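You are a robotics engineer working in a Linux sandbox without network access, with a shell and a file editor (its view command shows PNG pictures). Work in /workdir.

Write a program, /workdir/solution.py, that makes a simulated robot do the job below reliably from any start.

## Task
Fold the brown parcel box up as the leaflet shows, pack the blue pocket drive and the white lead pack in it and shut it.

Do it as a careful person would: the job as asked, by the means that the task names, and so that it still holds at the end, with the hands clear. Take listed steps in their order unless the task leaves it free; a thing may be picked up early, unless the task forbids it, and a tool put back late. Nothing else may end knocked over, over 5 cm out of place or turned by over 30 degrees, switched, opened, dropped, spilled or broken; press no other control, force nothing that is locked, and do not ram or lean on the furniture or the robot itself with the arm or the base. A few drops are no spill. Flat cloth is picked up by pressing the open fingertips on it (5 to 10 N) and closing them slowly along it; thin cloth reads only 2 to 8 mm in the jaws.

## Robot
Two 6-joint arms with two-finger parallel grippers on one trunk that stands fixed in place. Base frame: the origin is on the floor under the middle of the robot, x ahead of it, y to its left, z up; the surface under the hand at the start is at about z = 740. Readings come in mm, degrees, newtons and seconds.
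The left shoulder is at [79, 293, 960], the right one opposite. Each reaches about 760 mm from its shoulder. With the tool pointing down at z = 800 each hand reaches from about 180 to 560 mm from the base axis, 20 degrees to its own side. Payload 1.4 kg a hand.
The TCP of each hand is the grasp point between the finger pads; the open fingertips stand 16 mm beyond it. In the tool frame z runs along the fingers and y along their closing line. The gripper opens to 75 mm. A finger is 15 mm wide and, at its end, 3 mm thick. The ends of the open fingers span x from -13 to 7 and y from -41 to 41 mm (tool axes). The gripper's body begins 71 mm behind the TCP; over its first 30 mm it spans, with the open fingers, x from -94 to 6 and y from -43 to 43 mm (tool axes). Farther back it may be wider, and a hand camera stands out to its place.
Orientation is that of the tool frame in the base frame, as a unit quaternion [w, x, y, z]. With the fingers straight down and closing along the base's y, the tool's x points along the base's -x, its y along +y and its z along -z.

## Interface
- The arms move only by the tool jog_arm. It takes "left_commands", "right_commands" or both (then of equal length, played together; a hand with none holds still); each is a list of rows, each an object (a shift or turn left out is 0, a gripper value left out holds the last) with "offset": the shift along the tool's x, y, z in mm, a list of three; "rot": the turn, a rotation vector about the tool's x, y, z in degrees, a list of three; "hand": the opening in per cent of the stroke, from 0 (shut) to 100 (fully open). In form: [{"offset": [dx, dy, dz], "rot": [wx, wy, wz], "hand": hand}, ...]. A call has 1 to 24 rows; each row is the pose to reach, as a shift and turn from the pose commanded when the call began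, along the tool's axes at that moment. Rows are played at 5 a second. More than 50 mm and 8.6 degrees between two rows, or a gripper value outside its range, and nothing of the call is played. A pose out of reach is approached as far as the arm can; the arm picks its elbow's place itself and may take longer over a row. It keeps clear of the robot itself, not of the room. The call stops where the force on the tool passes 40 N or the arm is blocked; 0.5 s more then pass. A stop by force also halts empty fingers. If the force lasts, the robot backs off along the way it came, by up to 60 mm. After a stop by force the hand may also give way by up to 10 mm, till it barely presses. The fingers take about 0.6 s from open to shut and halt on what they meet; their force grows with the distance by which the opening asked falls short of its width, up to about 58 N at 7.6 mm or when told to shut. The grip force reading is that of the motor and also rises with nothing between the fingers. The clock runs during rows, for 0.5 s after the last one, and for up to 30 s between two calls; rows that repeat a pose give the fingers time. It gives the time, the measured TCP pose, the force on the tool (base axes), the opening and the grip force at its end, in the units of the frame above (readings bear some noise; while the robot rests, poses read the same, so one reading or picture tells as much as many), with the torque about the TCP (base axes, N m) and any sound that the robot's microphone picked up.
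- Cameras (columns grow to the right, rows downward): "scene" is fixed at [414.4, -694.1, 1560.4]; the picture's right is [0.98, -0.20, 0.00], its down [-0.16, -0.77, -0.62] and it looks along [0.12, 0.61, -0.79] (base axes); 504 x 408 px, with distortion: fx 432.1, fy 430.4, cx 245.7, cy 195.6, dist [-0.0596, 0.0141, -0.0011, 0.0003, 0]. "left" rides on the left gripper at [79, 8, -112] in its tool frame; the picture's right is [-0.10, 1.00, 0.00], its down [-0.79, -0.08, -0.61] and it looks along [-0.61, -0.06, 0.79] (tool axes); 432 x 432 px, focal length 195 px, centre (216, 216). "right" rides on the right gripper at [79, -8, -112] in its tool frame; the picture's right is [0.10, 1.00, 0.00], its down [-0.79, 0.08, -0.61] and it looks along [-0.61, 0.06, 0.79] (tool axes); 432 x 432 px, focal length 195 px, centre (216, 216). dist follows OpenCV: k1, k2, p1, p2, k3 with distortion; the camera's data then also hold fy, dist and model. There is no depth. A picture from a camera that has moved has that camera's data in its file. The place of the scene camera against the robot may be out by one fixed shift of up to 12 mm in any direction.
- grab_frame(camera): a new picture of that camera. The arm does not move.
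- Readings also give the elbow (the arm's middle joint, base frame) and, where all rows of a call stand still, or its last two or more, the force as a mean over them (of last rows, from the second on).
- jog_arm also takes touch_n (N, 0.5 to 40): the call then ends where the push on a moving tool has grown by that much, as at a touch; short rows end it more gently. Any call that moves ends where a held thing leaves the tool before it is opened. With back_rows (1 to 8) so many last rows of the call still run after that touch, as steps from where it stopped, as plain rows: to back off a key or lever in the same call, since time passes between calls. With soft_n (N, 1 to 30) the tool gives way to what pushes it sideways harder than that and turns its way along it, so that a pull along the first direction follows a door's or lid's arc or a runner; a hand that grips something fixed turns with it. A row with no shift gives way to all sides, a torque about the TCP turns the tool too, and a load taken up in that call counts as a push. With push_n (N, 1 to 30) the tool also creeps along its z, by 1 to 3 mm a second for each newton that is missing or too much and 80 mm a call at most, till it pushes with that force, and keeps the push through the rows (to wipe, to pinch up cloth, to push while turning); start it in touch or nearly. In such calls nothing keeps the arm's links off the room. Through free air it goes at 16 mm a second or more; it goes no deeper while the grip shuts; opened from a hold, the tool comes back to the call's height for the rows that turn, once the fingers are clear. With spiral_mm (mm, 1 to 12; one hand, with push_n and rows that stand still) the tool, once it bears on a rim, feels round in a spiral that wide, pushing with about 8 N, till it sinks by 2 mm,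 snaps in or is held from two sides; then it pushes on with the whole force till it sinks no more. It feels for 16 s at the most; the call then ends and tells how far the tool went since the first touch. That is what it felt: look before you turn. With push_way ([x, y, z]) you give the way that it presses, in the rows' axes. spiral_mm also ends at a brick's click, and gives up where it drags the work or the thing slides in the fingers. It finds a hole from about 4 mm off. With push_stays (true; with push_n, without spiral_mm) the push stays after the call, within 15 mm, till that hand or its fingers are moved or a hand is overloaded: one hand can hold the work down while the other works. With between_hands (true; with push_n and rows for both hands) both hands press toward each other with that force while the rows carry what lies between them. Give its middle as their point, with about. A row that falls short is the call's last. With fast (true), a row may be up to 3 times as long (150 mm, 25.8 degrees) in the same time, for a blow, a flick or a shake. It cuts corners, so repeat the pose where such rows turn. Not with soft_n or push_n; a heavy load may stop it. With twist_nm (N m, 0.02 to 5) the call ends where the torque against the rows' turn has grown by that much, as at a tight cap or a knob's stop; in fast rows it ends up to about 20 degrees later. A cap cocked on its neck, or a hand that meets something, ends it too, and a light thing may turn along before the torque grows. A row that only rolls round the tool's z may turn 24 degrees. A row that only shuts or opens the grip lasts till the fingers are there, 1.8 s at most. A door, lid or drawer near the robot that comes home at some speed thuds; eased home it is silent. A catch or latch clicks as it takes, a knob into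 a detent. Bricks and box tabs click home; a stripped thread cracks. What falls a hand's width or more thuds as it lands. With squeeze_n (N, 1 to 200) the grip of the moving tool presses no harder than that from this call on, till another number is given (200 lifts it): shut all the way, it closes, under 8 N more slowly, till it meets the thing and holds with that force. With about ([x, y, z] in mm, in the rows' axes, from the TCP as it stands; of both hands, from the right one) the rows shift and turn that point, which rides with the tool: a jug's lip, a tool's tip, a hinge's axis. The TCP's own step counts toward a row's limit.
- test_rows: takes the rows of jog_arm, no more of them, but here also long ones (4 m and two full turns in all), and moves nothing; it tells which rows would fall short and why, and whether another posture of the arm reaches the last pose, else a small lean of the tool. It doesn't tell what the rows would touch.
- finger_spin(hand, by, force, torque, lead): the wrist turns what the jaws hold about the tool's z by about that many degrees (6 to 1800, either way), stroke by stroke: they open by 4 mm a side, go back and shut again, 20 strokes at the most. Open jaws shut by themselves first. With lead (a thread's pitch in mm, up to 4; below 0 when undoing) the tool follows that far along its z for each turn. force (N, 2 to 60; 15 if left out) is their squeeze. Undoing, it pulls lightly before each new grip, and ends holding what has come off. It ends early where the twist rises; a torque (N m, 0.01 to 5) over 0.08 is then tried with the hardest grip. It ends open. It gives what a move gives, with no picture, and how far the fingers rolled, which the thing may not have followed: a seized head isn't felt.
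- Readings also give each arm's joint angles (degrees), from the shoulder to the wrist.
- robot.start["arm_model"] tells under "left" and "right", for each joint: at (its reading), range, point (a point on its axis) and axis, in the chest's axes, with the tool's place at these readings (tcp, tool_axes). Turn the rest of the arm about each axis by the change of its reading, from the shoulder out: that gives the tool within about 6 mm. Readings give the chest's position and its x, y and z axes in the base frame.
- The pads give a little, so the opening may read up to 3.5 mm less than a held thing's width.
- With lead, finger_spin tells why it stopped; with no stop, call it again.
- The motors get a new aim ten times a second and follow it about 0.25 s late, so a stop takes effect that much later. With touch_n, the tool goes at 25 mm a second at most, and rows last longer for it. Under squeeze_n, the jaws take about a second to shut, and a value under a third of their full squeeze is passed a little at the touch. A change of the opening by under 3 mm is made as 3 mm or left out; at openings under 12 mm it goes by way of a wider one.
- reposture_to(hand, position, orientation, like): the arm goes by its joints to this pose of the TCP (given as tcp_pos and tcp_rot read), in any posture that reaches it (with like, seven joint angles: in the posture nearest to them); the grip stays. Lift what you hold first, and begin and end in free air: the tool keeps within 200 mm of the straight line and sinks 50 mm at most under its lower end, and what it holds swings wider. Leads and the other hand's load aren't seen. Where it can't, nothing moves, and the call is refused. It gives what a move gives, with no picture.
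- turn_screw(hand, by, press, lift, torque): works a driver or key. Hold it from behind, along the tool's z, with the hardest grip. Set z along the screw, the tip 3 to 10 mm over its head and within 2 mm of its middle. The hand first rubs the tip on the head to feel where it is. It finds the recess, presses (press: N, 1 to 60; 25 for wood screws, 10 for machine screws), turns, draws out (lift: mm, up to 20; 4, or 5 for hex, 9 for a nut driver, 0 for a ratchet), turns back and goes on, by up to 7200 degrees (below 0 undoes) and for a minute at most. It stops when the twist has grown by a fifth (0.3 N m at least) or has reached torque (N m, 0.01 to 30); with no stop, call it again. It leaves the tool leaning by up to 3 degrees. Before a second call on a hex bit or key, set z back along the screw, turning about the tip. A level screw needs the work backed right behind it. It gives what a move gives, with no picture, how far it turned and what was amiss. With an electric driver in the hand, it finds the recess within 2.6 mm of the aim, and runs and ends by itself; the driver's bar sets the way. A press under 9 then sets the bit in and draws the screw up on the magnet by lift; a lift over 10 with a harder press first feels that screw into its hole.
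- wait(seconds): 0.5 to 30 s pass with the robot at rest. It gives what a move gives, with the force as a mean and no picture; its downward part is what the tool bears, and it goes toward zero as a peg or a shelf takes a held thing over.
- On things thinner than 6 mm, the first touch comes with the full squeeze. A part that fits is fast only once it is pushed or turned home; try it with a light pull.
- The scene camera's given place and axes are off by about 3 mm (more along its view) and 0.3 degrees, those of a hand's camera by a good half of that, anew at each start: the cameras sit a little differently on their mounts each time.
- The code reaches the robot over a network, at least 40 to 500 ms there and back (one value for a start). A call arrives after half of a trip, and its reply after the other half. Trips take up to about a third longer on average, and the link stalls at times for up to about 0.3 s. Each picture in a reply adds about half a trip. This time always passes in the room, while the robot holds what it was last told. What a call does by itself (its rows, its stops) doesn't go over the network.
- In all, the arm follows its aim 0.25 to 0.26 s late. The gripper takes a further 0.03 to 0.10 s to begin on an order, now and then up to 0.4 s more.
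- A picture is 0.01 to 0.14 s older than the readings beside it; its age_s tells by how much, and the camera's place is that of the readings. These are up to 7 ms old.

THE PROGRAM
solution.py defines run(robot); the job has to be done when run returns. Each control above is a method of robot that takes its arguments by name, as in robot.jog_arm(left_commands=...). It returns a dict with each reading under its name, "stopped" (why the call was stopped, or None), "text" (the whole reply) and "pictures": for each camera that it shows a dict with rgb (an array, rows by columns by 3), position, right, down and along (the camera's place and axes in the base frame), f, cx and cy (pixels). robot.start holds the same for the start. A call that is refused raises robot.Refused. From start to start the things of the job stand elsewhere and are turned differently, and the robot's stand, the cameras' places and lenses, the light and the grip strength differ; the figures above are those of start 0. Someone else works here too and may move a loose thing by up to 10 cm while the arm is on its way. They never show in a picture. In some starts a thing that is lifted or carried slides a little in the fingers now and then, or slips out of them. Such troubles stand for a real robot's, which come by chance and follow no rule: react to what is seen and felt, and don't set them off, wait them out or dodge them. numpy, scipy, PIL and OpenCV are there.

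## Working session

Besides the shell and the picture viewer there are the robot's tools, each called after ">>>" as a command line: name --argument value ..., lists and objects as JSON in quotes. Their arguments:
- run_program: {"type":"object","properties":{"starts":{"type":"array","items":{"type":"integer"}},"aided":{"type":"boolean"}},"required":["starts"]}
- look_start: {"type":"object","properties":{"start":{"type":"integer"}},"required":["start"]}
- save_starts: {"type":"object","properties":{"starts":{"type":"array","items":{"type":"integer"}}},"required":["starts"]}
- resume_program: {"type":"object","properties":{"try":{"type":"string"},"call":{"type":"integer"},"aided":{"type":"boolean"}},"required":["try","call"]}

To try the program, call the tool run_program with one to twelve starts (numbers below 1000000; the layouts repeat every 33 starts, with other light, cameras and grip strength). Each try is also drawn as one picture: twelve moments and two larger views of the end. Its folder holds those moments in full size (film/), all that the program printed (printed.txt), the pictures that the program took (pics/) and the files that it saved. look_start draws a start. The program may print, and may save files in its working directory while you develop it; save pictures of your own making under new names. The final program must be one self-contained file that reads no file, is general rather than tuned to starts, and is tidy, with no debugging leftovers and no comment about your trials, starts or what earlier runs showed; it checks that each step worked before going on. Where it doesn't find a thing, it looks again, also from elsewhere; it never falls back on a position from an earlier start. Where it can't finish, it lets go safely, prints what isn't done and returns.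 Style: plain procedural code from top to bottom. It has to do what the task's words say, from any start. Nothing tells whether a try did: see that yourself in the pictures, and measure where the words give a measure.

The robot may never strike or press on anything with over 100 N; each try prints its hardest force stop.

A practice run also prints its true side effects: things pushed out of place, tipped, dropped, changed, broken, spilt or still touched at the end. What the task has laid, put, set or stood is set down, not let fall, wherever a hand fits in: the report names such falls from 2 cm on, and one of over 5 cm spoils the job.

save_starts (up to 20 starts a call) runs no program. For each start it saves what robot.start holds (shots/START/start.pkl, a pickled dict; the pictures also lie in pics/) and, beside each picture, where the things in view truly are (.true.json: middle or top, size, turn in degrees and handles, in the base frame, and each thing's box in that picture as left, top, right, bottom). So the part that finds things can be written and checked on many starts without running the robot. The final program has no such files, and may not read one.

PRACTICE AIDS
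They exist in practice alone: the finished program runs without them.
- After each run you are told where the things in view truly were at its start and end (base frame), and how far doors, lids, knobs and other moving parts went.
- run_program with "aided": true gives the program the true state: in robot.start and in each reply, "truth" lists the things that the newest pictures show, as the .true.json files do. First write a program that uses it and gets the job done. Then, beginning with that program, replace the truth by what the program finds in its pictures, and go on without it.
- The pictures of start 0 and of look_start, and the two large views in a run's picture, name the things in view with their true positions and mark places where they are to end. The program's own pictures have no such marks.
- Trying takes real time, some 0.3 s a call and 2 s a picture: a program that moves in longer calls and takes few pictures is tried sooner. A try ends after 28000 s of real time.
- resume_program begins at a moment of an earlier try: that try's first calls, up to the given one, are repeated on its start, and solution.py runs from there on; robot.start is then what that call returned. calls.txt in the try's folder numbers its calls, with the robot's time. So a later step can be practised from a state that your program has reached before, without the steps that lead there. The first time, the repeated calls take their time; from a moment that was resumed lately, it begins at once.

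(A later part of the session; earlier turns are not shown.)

```bash
cd /workdir && cat f/d_motion.py f/e_look.py
```

```text
# ---------------------------------------------------------------- moving

def call(name, **arguments):
    try:
        reply = getattr(S['robot'], name)(**arguments)
    except S['robot'].Refused as refusal:
        raise Failed(f'a call was refused ({refusal})')
    if name != 'grab_frame':
        S['reply'] = reply
    S['clicks'] += str(reply.get('heard', '')).count('click')
    return reply


def reachable(hand, T):
    q, stretch = joints_for(hand, T)
    return T if stretch > 0 and (LOW < q).all() and (q < HIGH).all() else chain(hand, np.clip(q, LOW, HIGH))[2]


def play(moves, mm=40.0, rest=1, **options):
    """Runs the hands through their lists of (commanded pose, jaws) together, in rows of mm at the most."""
    rows = {hand: [(S['command'][hand], S['jaws'][hand])] for hand in moves}
    for i in range(max(map(len, moves.values())) + rest):
        legs = {hand: (rows[hand][-1], path[min(i, len(path) - 1)]) for hand, path in moves.items()}
        n = int(max(max(np.divide(apart(a[0], b[0]), (mm, 8.2))) for a, b in legs.values())) + 1
        for hand, (a, b) in legs.items():
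            rows[hand] += [(reachable(hand, blend(a[0], b[0], t)), a[1] + t * (b[1] - a[1])) for t in np.arange(1, n + 1) / n]
    rows = {hand: path[1:] for hand, path in rows.items()}
    while all(rows.values()):
        for hand, path in rows.items():
            steps = [(inv(S['command'][hand]) @ T, jaws) for T, jaws in path[:24]]
            options[hand + '_commands'] = [dict(offset=D[:3, 3].tolist(), rot=turn_vector(D[:3, :3]).tolist(),
                                                hand=float(np.clip(100 * jaws / OPEN, 0, 100))) for D, jaws in steps]
        reply = call('jog_arm', **options)
        stop = reply['stopped'] or ''
        short = max([0.0] + [float(n) + 1 for n in re.findall(r'short by ([\d.]+) mm', reply['text'])])
        row = re.search(r'row (\d+)', stop) or re.search(r'as far as the arm can: row (\d+)', reply['text'])
        done = int(row.group(1)) if row else len(steps)
        S['trail'].append({hand: [(S['command'][hand], S['jaws'][hand])] + path[:max(done - 2, 0) if stop or short else done]
                           for hand, path in rows.items()})
        for hand, path in rows.items():
            S['command'][hand], S['jaws'][hand] = path[done - 1]
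            if stop or short > 10:
                S['command'][hand] = read_pose(reply, hand)
            if stop or short or 'push_n' in options:
                S['adrift'].add(hand)
            rows[hand] = path[done:] or (path[-1:] if stop else [])
        if short > 10:
            for hand in rows:
                anchor(hand)
            raise Failed('a pose was out of reach')
        if stop and 'left the tool' not in stop:
            S['stops'] += 1
            raise Failed(stop)
        if stop and S['carrying']:
            S['trail'] = []
            raise Failed(stop)
        if stop or short and all(rows.values()):
            return play(rows, mm, 0, **options)


def follow(paths, mm=40.0, rest=1, **options):
    """Runs the hands through waypoints given in the box's frame."""
    B = pose_of(S['box'])
    follow_in_room({hand: [moved(B, point) for point in path] for hand, path in paths.items()}, mm, rest, **options)


def follow_in_room(paths, mm=40.0, rest=1, **options):
    play({hand: [(command_for(hand, point), point['jaws']) for point in path] for hand, path in paths.items()},
         mm, rest, **options)


def anchor(hand):
    """Rows count from the commanded pose, which pushes and stops alter: in free air, sets it anew."""
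    reply = S['reply']
    distance, angle = apart(read_pose(reply, hand), S['command'][hand])
    if hand in S['adrift'] or distance > 5 or angle > 1.5:
        T = S['command'][hand] = reachable(hand, read_pose(reply, hand))
        S['adrift'].discard(hand)
        with suppress(Failed):
            call('reposture_to', hand=hand, position=T[:3, 3].tolist(), like=list(reply[hand + '_joint angles']),
                 orientation=np.roll(Rotation.from_matrix(T[:3, :3]).as_quat(), 1).tolist())


def forget_trail(hand):
    for moves in S['trail']:
        moves.pop(hand, None)


def travel(hand, waypoint):
    """Goes through free air to a waypoint in the room: by the joints, not sinking and not swinging out on the way."""
    for _ in range(2):
        forget_trail(hand)
        anchor(hand)
        ends = [S['command'][hand], command_for(hand, waypoint)]
        if max(apart(*ends)) < 0.5 and S['jaws'][hand] == waypoint['jaws']:
            return
        start, end = (joints_for(hand, T)[0] for T in ends)
        n = int(max(np.abs(end - start).max() / 6, apart(*ends)[0] / 40)) + 2
        poses = [chain(hand, q)[2] for q in np.linspace(start, end, n)]
        wanted = min(clearance(np.array(ends)).min(), 5)
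        for T, z in zip(poses, np.linspace(ends[0][2, 3], ends[1][2, 3], n)):
            T[2, 3] = max(T[2, 3], z)
            T[0, 3] -= 3 * max(wanted - clearance(T[None])[0], 0)
        play({hand: [(T, waypoint['jaws']) for T in poses[1:]]}, 49)
    forget_trail(hand)


def go_to(hand, waypoint):
    travel(hand, moved(pose_of(S['box']), waypoint))


def hand_now(hand):
    """The waypoint at which the hand stands."""
    T = true_pose(hand, read_pose(S['reply'], hand), S['fit'][hand])
    return touch(at(T, (-3, 0, TIP)), T[:3, :3], jaws=S['jaws'][hand])


def above(hand, waypoint, height):
    """The waypoint at that height: straight up, or a little toward the shoulder where the arm is stretched."""
    climb, inward = TABLE + height - waypoint['point'][2], unit((arm_base(hand) - waypoint['point']) * (1, 1, 0))
    tops = [beside(waypoint, climb * Z + shift * inward) for shift in (0, 15, 30, 60, 90)]
    return tops[np.minimum(reach_margin(hand, np.array([top['pose'] for top in tops])), 1).argmax()]


def rise(hand, height):
    here = hand_now(hand)
    if here['point'][2] < TABLE + height - 5:
        follow_in_room({hand: [above(hand, here, height)]}, 30)


def free_height():
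    """A height at which a hand passes over all of the box."""
    return max(110.0, points_of(S['box'])[:, 2].max() + 40)


def park(hand):
    spot = touch((300, 410 * SIDE[hand] - 30, TABLE + 190), tool_axes((-1, SIDE[hand], 0)), jaws=OPEN)
    if np.linalg.norm(hand_now(hand)['point'] - spot['point']) > 30:
        rise(hand, min(free_height(), 190))
        travel(hand, spot)


def other(hand):
    return HANDS[hand == 'left']


def back_off():
    """After a step went wrong: the hands go back the way they came, till they are in free air again."""
    S['carrying'] = False
    for moves in [moves for moves in S['trail'][::-1] if moves]:
        with suppress(Failed):
            play({hand: rows[::-1] for hand, rows in moves.items()}, 49, 0)
    S['trail'] = []


def until(what, done, act, tries):
    """Acts and looks again till the step is seen to be done."""
    for left in range(tries, -1, -1):
        try:
            S['trail'] = []
            if done():
                return
            if left:
                act()
        except Failed as trouble:
            print(f'{what}: {trouble}.')
            back_off()
    raise Failed(what + ' did not work')
# ---------------------------------------------------------------- looking

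def camera_at(hand, read, fit):
    return true_pose(hand, read, fit) @ S['camera'][hand] @ frame(fit[14:17], turn(fit[11:14]))


def shoot(camera):
    view = new_view(call('grab_frame', camera=camera)['pictures'][camera])
    if camera == 'scene':
        return dict(view, pose=S['camera']['scene'])
    read = view['pose'] @ inv(S['camera'][camera])
    return dict(view, hand=camera, read=read, pose=camera_at(camera, read, S['fit'][camera]))


def view_from(hand, point, side, height):
    """Takes a picture with the fingers over the point and the camera on that side, or from as near as the arm gets."""
    toward = unit((arm_base(hand) - point) * (1, 1, 0))
    options = [touch((*(point + shift * toward)[:2], TABLE + height), tool_axes(unit(side) + swing * toward, lean), jaws=OPEN)
               for shift in (0, 30, 60, 100, 150, 200, -40, -80) for swing in (0, 0.4, 1, 3) for lean in (22, 10, 32)]
    poses = np.array([option['pose'] for option in options])
    margins = np.minimum(reach_margin(hand, poses), clearance(poses) + 4)
    rise(hand, min(height, free_height()))
    travel(hand, options[np.minimum(margins, 4).argmax()])
    return shoot(hand)


def find_blank():
    """Finds the flat blank with the scene camera, looking again with the arms drawn back where it is not clear."""
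    box = S['box']
    for hand in (None,) + HANDS:
        if hand:
            park(hand)
        view = shoot('scene')
        box['place'], match = find_anywhere([view], box)
        if match > 0.4 and fit_outline([view], box, (6, 3, 3))[0] > 0.7:
            return view
    raise Failed('the blank was not found')


def calibration_poses(hand, count):
    """Poses from which the hand's camera sees the blank, as unlike one another in their joint angles as can be."""
    B, options = pose_of(S['box']), []
    for aim, swing, lean, roll, distance in lattice((-110, 0, 110, 210), range(0, 360, 30), (-20, 0, 20, 35),
                                                    (-30, 0, 30), (210, 260)):
        R = turn(Z, swing) @ turn(X, roll) @ tool_axes(X, lean)
        T = frame(at(B, (0, aim, 0)) - R @ (S['camera'][hand][:3, 3] + distance * unit((-0.15, 0, 1))), R)
        if at(T, (0, 0, TIP))[2] > TABLE + 65 and max(T[0, 3] - 20, at(T, WRIST_IN_TOOL)[0]) < min(B[0, 3] + 40, 500):
            options.append(T)
    options = np.array(options)
    across = (-SIDE[hand] * (spread_over(options, TOOL_CORNERS)[..., 1] + 30)).max(1)
    options = options[(reach_margin(hand, options) > 8) & (options[:, 0, 3] > 260) & (across < 255)]
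    q = joints_for(hand, options)[0] * (2, 1, 1, 1, 1.5, 0.6)
    chosen = [np.linalg.norm(q - q.mean(0), axis=1).argmin()]
    while len(chosen) < count:
        chosen.append(np.linalg.norm(q[:, None] - q[chosen], axis=2).min(1).argmax())
    chosen[1:] = sorted(chosen[1:], key=lambda k: q[k, 5])
    return [touch(at(T, (-3, 0, TIP)), T[:3, :3], jaws=OPEN) for T in options[chosen]]


def sight_blank(view, rough):
    """The blank's pose as the camera sees it, with the weights of its six parts; None where it is not seen well."""
    blank = dict(S['box'])
    search_place([view], blank, 80 if rough else 24, 12 if rough else 4)
    match, (V,), slopes = fit_outline([view], blank, (16, 10, 6, 3, 3) if rough else (8, 4, 3), None, 0.01, (5, 15))
    slopes = slopes[:, 3:]
    if match < 0.8 or len(slopes) < 60:
        return None
    spread, axes = np.linalg.eigh(np.linalg.inv(slopes.T @ slopes) * 0.25 + np.diag([0.1**2] * 3 + [0.5**2] * 3))
    return dict(hand=view['hand'], read=view['read'], V=V, weights=(axes / np.sqrt(spread)).T)


def fit_arms(sightings, rough_place):
    """Fits both arms' errors and the blank's place to all sightings of it; gives how badly each one fits."""
    spread = np.concatenate([ARM_SPREAD, ARM_SPREAD, (8, 8, 0.5)])
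    mean = np.concatenate([ARM_MEAN, ARM_MEAN, rough_place])

    def parts(x):
        values = mean + x * spread
        return dict(left=values[:17], right=values[17:34]), values[34:]

    def misfit(x):
        fits, place = parts(x)
        errors = []
        for one in sightings:
            E = inv(camera_at(one['hand'], one['read'], fits[one['hand']])) @ on_table(place) @ inv(one['V'])
            errors.append(one['weights'] @ np.concatenate([turn_vector(E[:3, :3]), E[:3, 3]]))
        return np.concatenate(errors + [x])

    start = (np.concatenate([S['fit']['left'], S['fit']['right'], S['box']['place']]) - mean) / spread
    result = least_squares(misfit, least_squares(misfit, start, max_nfev=3).x, loss='soft_l1', f_scale=2, max_nfev=8)
    S['fit'], S['box']['place'] = parts(result.x)
    return np.linalg.norm(result.fun[:6 * len(sightings)].reshape(-1, 6), axis=1)


def calibrate():
    """Learns where the hands truly are from pictures of the flat blank, which must lie still meanwhile."""
    box, sightings = S['box'], []
    find_blank()
    rough_place = box['place']
    for hand in HANDS[::-1]:
        park(other(hand))
        for waypoint in calibration_poses(hand, 8):
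            travel(hand, waypoint)
            known = sum(one['hand'] == hand for one in sightings)
            S['views'].append(shoot(hand))
            sighting = sight_blank(S['views'][-1], known < 3)
            if sighting:
                sightings.append(sighting)
                misfits = fit_arms(sightings, rough_place)
        park(hand)
        if sum(one['hand'] == hand for one in sightings) < 5:
            raise Failed(f'the {hand} camera saw too little of the blank')
    blank, view = dict(box, place=rough_place), shoot('scene')
    if fit_outline([view], blank, (6, 3))[0] < 0.6 or np.abs(blank['place'] - rough_place).max() > 4 or misfits.max() > 12:
        raise Failed('the blank was moved')
    S['camera']['scene'] = on_table(box['place']) @ inv(on_table(blank['place'])) @ S['camera']['scene']
    S['views'].append(dict(view, pose=S['camera']['scene']))
    S['calibrated'] = True


def follow_box(views, creases, reach):
    """Updates the box's place and those creases (name: least and greatest angle) from the views, if they fit."""
    box = dict(S['box'], angles=dict(S['box']['angles']))
    search_place(views, box, reach, reach / 3)
    fit_outline(views, box, (5,), {name: 8.0 if name in creases else 2.0 for name in box['angles']})
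    box['angles'] = dict(S['box']['angles'])
    for name, (low, high) in creases.items():
        search_crease(views, box, name, low, high)
    match = fit_outline(views, box, (4, 3), {name: 3.0 if name in creases else 1.5 for name in box['angles']})[0]
    if match > 0.78:
        S['box']['place'] = box['place']
        S['box']['angles'].update({name: box['angles'][name] for name in creases})
    return match > 0.78


def view_of_box(hand, y):
    B = pose_of(S['box'])
    return view_from(hand, at(B, (0, y, 0)), B[:3, 1] * (1 if hand == S['back hand'] else -1), free_height())


def look_at_box(spots, creases=None):
    """Looks from the spots (hand: y on the box); where the box is not found, from farther off and all around."""
    creases = creases or {}
    views = [view_of_box(hand, y) for hand, y in spots.items()]
    if follow_box(views, creases, 32):
        return
    for hand in HANDS:
        park(hand)
    B = pose_of(S['box'])
    views = [shoot('scene')] + [view_from(hand, B[:3, 3] + 170 * SIDE[hand] * Y, SIDE[hand] * Y, 200) for hand in HANDS]
    search_place(views, S['box'], 130, 45)
    for hand in HANDS:
        park(hand)
    everything = {name: (-5, angle + 20) for name, angle in S['box']['angles'].items() if angle > 5}
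    if not follow_box(views[1:] + [view_of_box(hand, y) for hand, y in spots.items()], {**everything, **creases}, 32):
        raise Failed('the box was not made out')


SURVEY = [('left', (420, 330)), ('left', (440, 130)), ('right', (420, -130)), ('right', (420, -400))]


def survey_view(hand, spot):
    return view_from(hand, np.array([*spot, TABLE]), SIDE[hand] * Y, 200)


def spot_item(item, views):
    """Takes the item's place from the view that shows it best, if one does."""
    place, match = max((find_anywhere([view], item) for view in views), key=lambda found: found[1])
    item['place'] = place if match > 0.55 else None
    return match > 0.55


def find_item(item):
    """Looks for an item, on the table or on the card, from one spot after another."""
    for hand, spot in SURVEY[:2] + [('left', (520, 200)), ('left', (330, 230)), ('left', (420, 0))] + SURVEY[2:]:
        park(other(hand))
        views = [survey_view(hand, spot), shoot('scene')]
        if spot_item(item, [dict(view, table=view['table'] + view['card']) for view in views]):
            return
    raise Failed(f"the {item['name']} was not found")


def survey():
    """Finds the items, and charts how far each cell is from the table's rim and from what stands on the table."""
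    for view in S['views']:
        if 'hand' in view:
            view['pose'] = camera_at(view['hand'], view['read'], S['fit'][view['hand']])
    views = []
    for hand, spot in SURVEY:
        park(other(hand))
        views.append(survey_view(hand, spot))
    free = (top_view(S['views'] + views, 'table') > 0.7).astype(np.uint8)
    for item in S['items']:
        if not spot_item(item, views[:2] + S['views'][-1:]):
            find_item(item)
    patches = cv2.connectedComponents(cv2.morphologyEx(free, cv2.MORPH_OPEN, np.ones((5, 5))))[1]
    large = (patches > 0) & (np.bincount(patches.ravel())[patches] > 600)
    top = cv2.fillConvexPoly(np.zeros_like(free), cv2.convexHull(cv2.findNonZero(large.astype(np.uint8))), 1)
    for thing in [S['box']] + S['items']:
        cells = (at(pose_of(thing), thing['points'])[:, :2] - CORNER) / CELL
        for k in range(len(thing['panels'])):
            cv2.fillConvexPoly(free, cv2.convexHull(cells[thing['owner'] == k, ::-1].astype(np.int32)), 1)
    free = cv2.morphologyEx(cv2.morphologyEx(free, cv2.MORPH_CLOSE, np.ones((9, 9))) & top, cv2.MORPH_OPEN, np.ones((9, 9)))
    patches = cv2.connectedComponents(free)[1]
    free = (patches == np.bincount(patches[free > 0]).argmax()).astype(np.uint8)
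    in_front, aside = free.cumsum(0) == 0, free.sum(0) <= 25
    for name, inside in (('footing', free), ('room', free | in_front & ~aside), ('air', free | in_front | aside)):
        inward, outward = (cv2.distanceTransform(part, cv2.DIST_L2, 5) for part in (inside, 1 - inside))
        S[name] = (inward - outward) * CELL
    S['views'] = []


def charted(name, points):
    cell = np.clip((points[..., :2] - CORNER) / CELL + 0.5, 0, np.array(CELLS) - 1).astype(int)
    return S[name][cell[..., 0], cell[..., 1]]


def clearance(poses):
    """How far a hand at these poses keeps from what stands at the back of the table, in steps of 3 mm."""
    return (charted('air', spread_over(poses, TOOL_CORNERS)).min(1) - 25) / 3
```

```bash
cd /workdir && cat f/f_place.py f/h_items.py f/z_run.py
```

```text
# ---------------------------------------------------------------- where the box has to lie

def gap_to(item, points):
    """How far points in the room are from the item, seen from above."""
    return (np.abs(at(inv(pose_of(item)), points)[..., :2]) - item['half']).max(-1)


def swept_points(job):
    """Points of the box and of the hands during a job (hand: waypoints), in the box's frame."""
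    points = [points_of(S['box'])]
    for path in job.values():
        for waypoint in path[::3] + path[-1:]:
            tips = [(0, s * (waypoint['jaws'] / 2 + 5), TIP) for s in MARK]
            points.append(at(waypoint['pose'], np.vstack([TOOL_CORNERS, tips])))
    return np.vstack(points)


def path_margins(places, hand, path):
    """For each place of the box, the hand's least margin of reach along the waypoints."""
    flip = S['box']['flip']
    poses = np.array([point['pose'] for point in path[::3] + path[-1:]]) @ np.diag([1, flip, 1, 1])
    return reach_margin(hand, on_table(places, flip)[:, None] @ poses).min(1)


def job_margins(places, job, items):
    """For each place of the box, the least margin of a job: in reach, in room, and in table under what is pressed."""
    box = S['box']
    B = on_table(places, box['flip'])
    points = swept_points(job)
    spots = spread_over(B, points)
    pressed = [point['point'] for path in job.values() for point in path if point['push'][2] < -7]
    margins = [(charted('room', spots) + 0.3 * points[:, 2] - 6).min(1) / 3,
               (charted('footing', spread_over(B, np.array([NONE, 70 * Y]))).min(1) - 45) / 3]
    margins += [(gap_to(item, spots[:, points[:, 2] < 30]) - 8).min(1) / 3 for item in items if not item['floor']]
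    if pressed:
        margins.append(charted('footing', spread_over(B, np.array(pressed))).min(1) / 3 - 2)
    margins += [path_margins(places, hand, path) for hand, path in job.items()]
    if len(job) > 1:
        margins.append(15 - np.abs(wrapped(places[:, 2] - 90 - 90 * box['flip'])))
    return np.min(margins, 0)


def place_distance(places, place):
    return np.hypot(np.linalg.norm(places[:, :2] - place[:2], axis=1), 3 * wrapped(places[:, 2] - place[2]))


def square_places(swing):
    return lattice(range(300, 530, 8), range(-300, 110, 12), 90 + 90 * S['box']['flip'] + around(swing, 6))


def choose_home(jobs):
    """The place that best suits all the jobs for two hands; one that is clear of the items if there is such."""
    places = square_places(6)
    places = places[np.abs(places[:, 1]) < 140]
    cost = 0.012 * place_distance(places, np.array([390, -80, 90 + 90 * S['box']['flip']]))
    for items in (S['items'], []):
        margins = np.array([job_margins(places, job, items) for job in jobs])
        best = (np.minimum(margins, 5).mean(0) + np.minimum(margins.min(0), 5) - cost).argmax()
        if margins[:, best].min() > 3:
            break
    S['home'] = places[best]


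def drag(options, shift):
    """Presses with the best of the options (hand, waypoint in the room) and slides what lies under the fingers."""
    def worth(option):
        hand, start = option
        trailing = (at(start['pose'], WRIST_IN_TOOL) - start['point']) @ unit(shift)
        ends = [start, beside(start, shift), beside(start, 70 * Z)]
        poses = np.array([end['pose'] for end in ends])
        return min(reach_margin(hand, poses).min(), 6, trailing + 25, 3 + clearance(poses).min() / 6,
                   charted('footing', np.array([end['point'] for end in ends])).min() / 6)

    hand, start = max(options, key=worth)
    if worth((hand, start)) < 0:
        return None
    park(other(hand))
    rise(hand, free_height())
    travel(hand, beside(start, 70 * Z))
    follow_in_room({hand: [beside(start, z * Z) for z in (10, 2)]}, 20)
    path = [beside(start, 2 * Z)] * 2 + [beside(start, shift + 2 * Z)]
    follow_in_room({hand: path}, 12, push_n=5, push_way=(start['pose'][:3, :3].T @ -Z).tolist())
    rise(hand, 70)
    return hand


def drag_blank(place):
    B, shift = pose_of(S['box']), np.array([*(place - S['box']['place'])[:2], 0])
    options = [(hand, touch(at(B, (x, y, CARD)), tool_axes(side * B[:3, 1], lean), jaws=OPEN))
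               for lean in (0, 20) for x in (0, -35, 35) for y in (40, 0, 110, 190, -50)
               for hand in HANDS[::-1] for side in MARK]
    for share in (1, 0.7, 0.4):
        hand = drag(options, 1.3 * share * shift + 18 * unit(shift))
        if hand:
            S['box']['place'] = S['box']['place'] + share * shift
            return hand
    raise Failed('the blank cannot be reached')


def wall_pinches():
    """The ways to take a raised side wall: the hand, its pinch, and its open jaws round the wall."""
    options = []
    for lean, y, s, out in lattice((0, 20), (0, -25, 25), (1, -1), (1, -1)):
        angle, pinch = S['box']['angles']['side' + MARK[s]], touch((s * HALF_X, y, 27), tool_axes(out * Y, lean))
        options += [(hand, pinch, beside(pinch, (30 * s * cos(angle), 0, 0), 38)) for hand in HANDS[::-1] if angle > 40]
    return options


def in_one_go(places):
    """Whether a hand can carry the box to each place without changing its grip."""
    possible = np.zeros(len(places), bool)
    for hand, _, over in wall_pinches():
        path = [over, beside(over, 60 * Z)]
        if path_margins(S['box']['place'][None], hand, path)[0] > 1:
            possible[~possible] = path_margins(places[~possible], hand, path) > 1
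    return possible


def carry_box(place):
    """Pinches a raised side wall and slides the box by it as far toward the place as the arm reaches."""
    box, options = S['box'], []
    change = np.append((place - box['place'])[:2], wrapped(place[2] - box['place'][2]))
    for share in (1, 0.7, 0.4):
        poses = on_table(box['place'] + np.outer(np.linspace(0, share, 8), change), box['flip'])
        for hand, pinch, over in wall_pinches():
            path = [moved(B, beside(pinch, 2 * Z)) for B in poses]
            ends = [[moved(B, beside(over, z * Z)) for z in (60, 0)] for B in poses[[0, -1]]]
            margin = reach_margin(hand, np.array([point['pose'] for point in path + ends[0] + ends[1]])).min()
            options.append((min(margin, 4) + 3 * share, margin, hand, share, path, ends))
    _, margin, hand, share, path, ends = max(options, key=lambda option: option[0])
    if margin < 0:
        raise Failed('the box cannot be reached')
    park(other(hand))
    rise(hand, free_height())
    travel(hand, beside(ends[0][0], Z * (free_height() - 100)))
    follow_in_room({hand: ends[0]}, 25)
    follow_in_room({hand: [beside(path[0], -2 * Z)]}, 10, 2, squeeze_n=200)
    follow_in_room({hand: path + [beside(path[-1], -2 * Z)]}, 20)
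    box['place'] = box['place'] + share * change
    follow_in_room({hand: [beside(path[-1], -2 * Z, 8), ends[1][1], ends[1][1], ends[1][0]]}, 25)
    return hand


def ready_for(jobs, spare=1.5):
    """Moves the box, if need be, to where one of these jobs can be done, and gives that job's number."""
    box = S['box']
    for moves in range(6):
        here = [job_margins(box['place'][None], job, S['items'])[0] for job in jobs]
        if max(here) >= spare:
            break
        walls = max(box['angles']['side+'], box['angles']['side-']) > 40
        places = square_places(42) if walls else lattice(range(290, 530, 8), range(-340, 110, 12), box['place'][2:])
        margins = np.max([job_margins(places, job, S['items']) for job in jobs], 0)
        cost = 0.012 * place_distance(places, S['home']) + 0.006 * place_distance(places, box['place']) - 8 * in_one_go(places)
        best = (np.minimum(margins, spare + 4.5) + 2 * np.minimum(margins, spare + 1) - cost).argmax()
        if margins[best] < max(here) + 1 or moves == 5 or moves and place_distance(places, box['place'])[best] < 9:
            break
        hand = carry_box(places[best]) if walls else drag_blank(places[best])
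        look_at_box({hand: 90 * outward(hand)[1]})
    if max(here) < -3:
        raise Failed('there is no place where the hands reach the box')
    return int(np.minimum(here, spare + 0.5).argmax())


def outward(hand):
    """The way from the box to that hand's side of it, in the box's frame."""
    return Y if hand == S['back hand'] else -Y
# ---------------------------------------------------------------- the items

def grip_on(item, side, lean):
    """The waypoint that takes the item across its width, in the item's frame."""
    return touch((0, 4 * side, item['floor'] + 5 + lean / 10), tool_axes(side * Y, lean), jaws=2 * item['half'][0] + 16)


def choose_grip(item):
    """The best margin of reach, with the hand, the camera's side and the lean that give it."""
    box, options = at(pose_of(S['box']), points_of(S['box'])), []
    for lean in (20, 28, 10, 3):
        for hand in HANDS:
            for side in MARK:
                grip = moved(pose_of(item), grip_on(item, side, lean))
                poses = np.array([beside(grip, z * Z)['pose'] for z in (0, 80)])
                room = np.linalg.norm(spread_over(poses, TOOL_CORNERS)[..., None, :] - box, axis=-1).min() - 30
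                margin = min(reach_margin(hand, poses).min(), clearance(poses).min() + 2, max(room / 3, 2.5), 5)
                options.append((margin, hand, side, lean))
    return max(options, key=lambda option: option[0])


def follow_item(item, view):
    """Updates the item's place from the view, if it fits; the item may lie on the table or on the card."""
    view = dict(view, table=view['table'] + view['card'])
    for reach in (16, 120):
        trial = dict(item)
        search_place([view], trial, reach, reach / 2)
        if fit_outline([view], trial, (8, 4, 3))[0] > 0.75:
            item['place'] = trial['place']
            return True
    return False


def look_at_item(item):
    hand = min(HANDS, key=lambda hand: np.linalg.norm(arm_base(hand)[:2] - item['place'][:2]) - 100 * SIDE[hand])
    park(other(hand))
    view = view_from(hand, pose_of(item)[:3, 3] + 20 * SIDE[hand] * Y, SIDE[hand] * Y, free_height())
    if not follow_item(item, view):
        find_item(item)


def pull_nearer(item):
    """Lays a fingertip on an item that no grip reaches and draws it toward the middle of the left arm's range."""
    top = pose_of(item)[:3, 3] + item['thick'] * Z
    back = unit((arm_base('left') - top) * (1, 1, 0))
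    options = [('left', touch(top, turn(np.cross(Z, back), tilt) @ tool_axes(turn(Z, swing) @ back)))
               for tilt in (30, 40, 50, 60, 15, 0, -15) for swing in (90, -90)]
    others = np.vstack([at(pose_of(thing), points_of(thing)) for thing in [S['box']] + S['items'] if thing is not item])
    spare = np.minimum(gap_to(item, others) - 1, 8)
    for most, y in lattice((130, 90, 60, 40), (230, 300, 160, 90)):
        shift = np.array([380, y, top[2]]) - top
        shift *= min(most / np.linalg.norm(shift), 1)
        free = all((gap_to(item, others - t * shift) > spare).all() for t in np.linspace(0, 1, 8))
        if free and np.linalg.norm(shift) > 30 and drag(options, shift):
            item['place'] = item['place'] + 0.9 * shift
            return look_at_item(item)
    raise Failed(f"the {item['name']} cannot be reached")


def within_reach(item):
    for _ in range(4):
        if choose_grip(item)[0] > 2:
            break
        look_at_item(item)
        if choose_grip(item)[0] <= 2:
            pull_nearer(item)
    return choose_grip(item)[1:]


def take(item, hand, side, lean):
    """Comes over the item, looks where it lies now, and takes it."""
    grip = grip_on(item, side, lean)
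    park(other(hand))
    for _ in range(3):
        aim = pose_of(item)
        over = moved(aim, beside(grip, 80 * Z, OPEN))
        rise(hand, free_height())
        travel(hand, above(hand, over, free_height()))
        follow_in_room({hand: [over]})
        if not follow_item(item, shoot(hand)):
            find_item(item)
            raise Failed(f"the {item['name']} lay elsewhere")
        if apart(aim, pose_of(item))[0] < 15:
            break
    grip = moved(pose_of(item), grip)
    if reach_margin(hand, grip['pose']) < 0:
        raise Failed(f"the {item['name']} lay out of that grip's reach")
    follow_in_room({hand: [beside(grip, z * Z) for z in (60, 35, 35, 15, 4, 0)]}, 30)
    follow_in_room({hand: [dict(grip, jaws=0)] * 6}, squeeze_n=25)
    if not -6 < S['reply'][hand + '_finger_gap'] - 2 * item['half'][0] < 3:
        raise Failed(f"the {item['name']} is not rightly in the fingers")


def item_way(item, hand, grip, goal):
    """Waypoints that carry the gripped item to just over the goal, level, and no higher than what it passes needs."""
    start = pose_of(item)
    spin = bearing(*(goal[:3, :3] @ start[:3, :3].T)[1::-1, 0])
    shares = np.linspace(0, 1, int(np.linalg.norm(goal[:2, 3] - start[:2, 3]) / 20) + 6)
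    ways = [[frame(np.append((start + t * (goal - start))[:2, 3], TABLE), turn(Z, t * angle) @ start[:3, :3]) for t in shares]
            for angle in (spin, spin - 360 * np.sign(spin))]
    way = max(ways, key=lambda way: reach_margin(hand, np.array([frame(60 * Z) @ T @ grip['pose'] for T in way])).min())
    for T, room in zip(way, clearance(np.array(way) @ grip['pose'])):
        T[0, 3] += 3 * min(room - min(clearance(np.array([start, goal]) @ grip['pose']).min(), 3), 0)
    own = np.vstack([points_of(item) * (1, 1, 0), at(grip['pose'], TOOL_CORNERS) - 20 * Z])
    others = np.vstack([at(pose_of(thing), points_of(thing)) + thing['thick'] / 2 * Z
                        for thing in [S['box']] + S['items'] if thing is not item])
    heights = []
    for T in way:
        offsets = others - at(T, own)[:, None]
        heights.append(max([18.0, *(offsets[np.linalg.norm(offsets[..., :2], axis=-1) < 35, 2] + 12)]))
    heights = [max(heights[max(k - 1, 0):k + 2]) for k in range(len(way))]
    return [moved(frame(z * Z) @ T, dict(grip, jaws=0, push=1.5 * Z)) for T, z in zip(way, heights)]


def move_item(item, hand, side, lean, goal):
    """Takes the item and sets it down with its underside's middle at the goal (a frame in the room)."""
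    take(item, hand, side, lean)
    grip = grip_on(item, side, lean)
    way = item_way(item, hand, grip, goal)
    end = moved(goal @ frame(-item['floor'] * Z), dict(grip, jaws=0))
    height = way[-1]['point'][2] - end['point'][2]
    S['carrying'] = True
    follow_in_room({hand: way + [beside(end, height * Z)]}, 25)
    if S['reply'][hand + '_finger_gap'] < item['thick'] / 2:
        forget_trail(hand)
        raise Failed(f"the {item['name']} slipped out of the fingers")
    follow_in_room({hand: [beside(end, 8 * Z), beside(end, 3 * Z), end, dict(end, push=-2 * Z)]}, 15)
    S['carrying'] = False
    jaws = 2 * item['half'][0] + 7
    follow_in_room({hand: [beside(end, z * Z, jaws) for z in (0, 0, 0, 0, 15, 30, 85)]})
    item['place'] = np.array([*goal[:2, 3], bearing(goal[1, 0], goal[0, 0])])


def set_aside(item, zone):
    """Moves an item that lies in the zone of the work (points in the room) to the nearest free spot outside it."""
    def done():
        return gap_to(item, zone).min() > 14

    def act():
        hand, side, lean = within_reach(item)
        if done():
            return
        places = lattice(range(230, 600, 15), range(60, 440, 15), range(0, 360, 15))
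        frames, grip = on_table(places), grip_on(item, side, lean)
        spots = spread_over(frames, points_of(item) * (1.4, 1.1, 0))
        margins = [reach_margin(hand, frame(z * Z) @ frames @ grip['pose']) for z in (0, 80)]
        margins += [charted('footing', spots).min(1) / 2, clearance(frames @ grip['pose'])]
        margins += [(gap_to(rest, spots).min(1) - 15) / 3 for rest in S['items'] if rest is not item]
        busy = np.vstack([zone, at(pose_of(S['box']), points_of(S['box']))])
        margins.append([((np.abs(at(inv(T), busy)[:, :2]) - item['half']).max(1).min() - 20) / 3 for T in frames])
        best = (np.minimum(np.min(margins, 0), 7) - 0.004 * place_distance(places, item['place'])).argmax()
        move_item(item, hand, side, lean, frames[best])

    until(f"Setting the {item['name']} aside", done, act, 4)


def berth(item, s):
    """Where the item is let down in the box: along that side wall, tipped so that the finger clears the wall."""
    return frame((s * (62 - item['half'][0]), 4, CARD + item['half'][0] * sin(8)), turn(Y, -8 * s))


def packed(item):
    corners = at(inv(pose_of(S['box'])) @ pose_of(item), item['points'])
    return np.abs(corners[:, 0]).max() < 73 and -62 < corners[:, 1].min() and corners[:, 1].max() < 72


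def pack_item(item, s):
    box, tried = S['box'], []

    def done():
        if tried:
            hand = tried[-1]
            view = view_of_box(hand, 40 * outward(hand)[1])
            follow_box([view], {}, 16)
            if not follow_item(item, view):
                find_item(item)
            item['floor'] = CARD * (np.abs(at(inv(pose_of(box)), pose_of(item)[:3, 3])[:2]).max() < HALF_Y)
        return packed(item)

    def act():
        hand, side, lean = within_reach(item)
        inside = berth(item, s) @ frame(R=turn(Z, 0 if side * outward(hand)[1] > 0 else 180))
        end = moved(inside, grip_on(item, side, lean))
        ready_for([{hand: [beside(end, 70 * Z), end]}])
        tried.append(hand)
        move_item(item, hand, side, lean, pose_of(box) @ inside @ np.diag([box['flip'], 1, 1, 1]))
        item['floor'] = CARD

    until(f"Packing the {item['name']}", done, act, 5)
# ---------------------------------------------------------------- the job

def begin(robot):
    cameras = {name: new_view(picture)['pose'] for name, picture in robot.start['pictures'].items()}
    poses = {hand: read_pose(robot.start, hand) for hand in HANDS}
    S.clear()
    S.update(robot=robot, reply=robot.start, command=poses, jaws={hand: OPEN for hand in HANDS},
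             fit={hand: ARM_MEAN for hand in HANDS}, camera={hand: inv(poses[hand]) @ cameras[hand] for hand in HANDS},
             box=new_box(), air=np.full(CELLS, 999.0), views=[],
             trail=[], adrift=set(), clicks=0, stops=0, carrying=False, calibrated=False,
             items=[new_item('lead pack', 'white', 100, 50, 20), new_item('pocket drive', 'blue', 98, 54, 17)])
    S['camera']['scene'] = cameras['scene']


def look_around():
    until('Calibrating the arms', lambda: S['calibrated'], calibrate, 3)
    survey()
    S['box']['flip'] = 1.0 if cos(S['box']['place'][2]) < 0 else -1.0
    S['front hand'], S['back hand'] = HANDS[::int(S['box']['flip'])]


def clear_the_table():
    jobs = [ear_needs(end, s) for end in MARK for s in MARK] + [front_needs()]
    choose_home(jobs)
    zone = np.vstack([swept_points(job) for job in jobs])
    zone = at(on_table(S['home'], S['box']['flip']), zone[zone[:, 2] < 30])
    for item in sorted(S['items'], key=lambda item: item['place'][0]):
        set_aside(item, zone)


def fold_sides():
    fold_alone('side-', 81.5, 14)
    fold_alone('side+', 81.5, 14)


def fold_ears():
    for end in (-1, 1):
        for s in (1, -1):
            fold_ear(end, s)


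def fold_flap_and_wings():
    fold_alone('flap', 44, 10)
    fold_alone('wing+', 88.5, 14)
    fold_alone('wing-', 88.5, 14)


def pack_items():
    for item, s in zip(S['items'], (-1, 1)):
        pack_item(item, s)


STEPS = [look_around, clear_the_table, fold_sides, fold_ears, fold_front, fold_flap_and_wings, raise_back, pack_items,
         shut_lid]


def run(robot):
    begin(robot)
    for k, step in enumerate(STEPS):
        try:
            step()
        except Failed as trouble:
            print(f'Stopped: {trouble}. Not done:', ', '.join(left.__name__.replace('_', ' ') for left in STEPS[k:]))
            break
    else:
        print('The box is folded, packed and shut.')
    for hand in HANDS:
        with suppress(Failed):
            park(hand)
```

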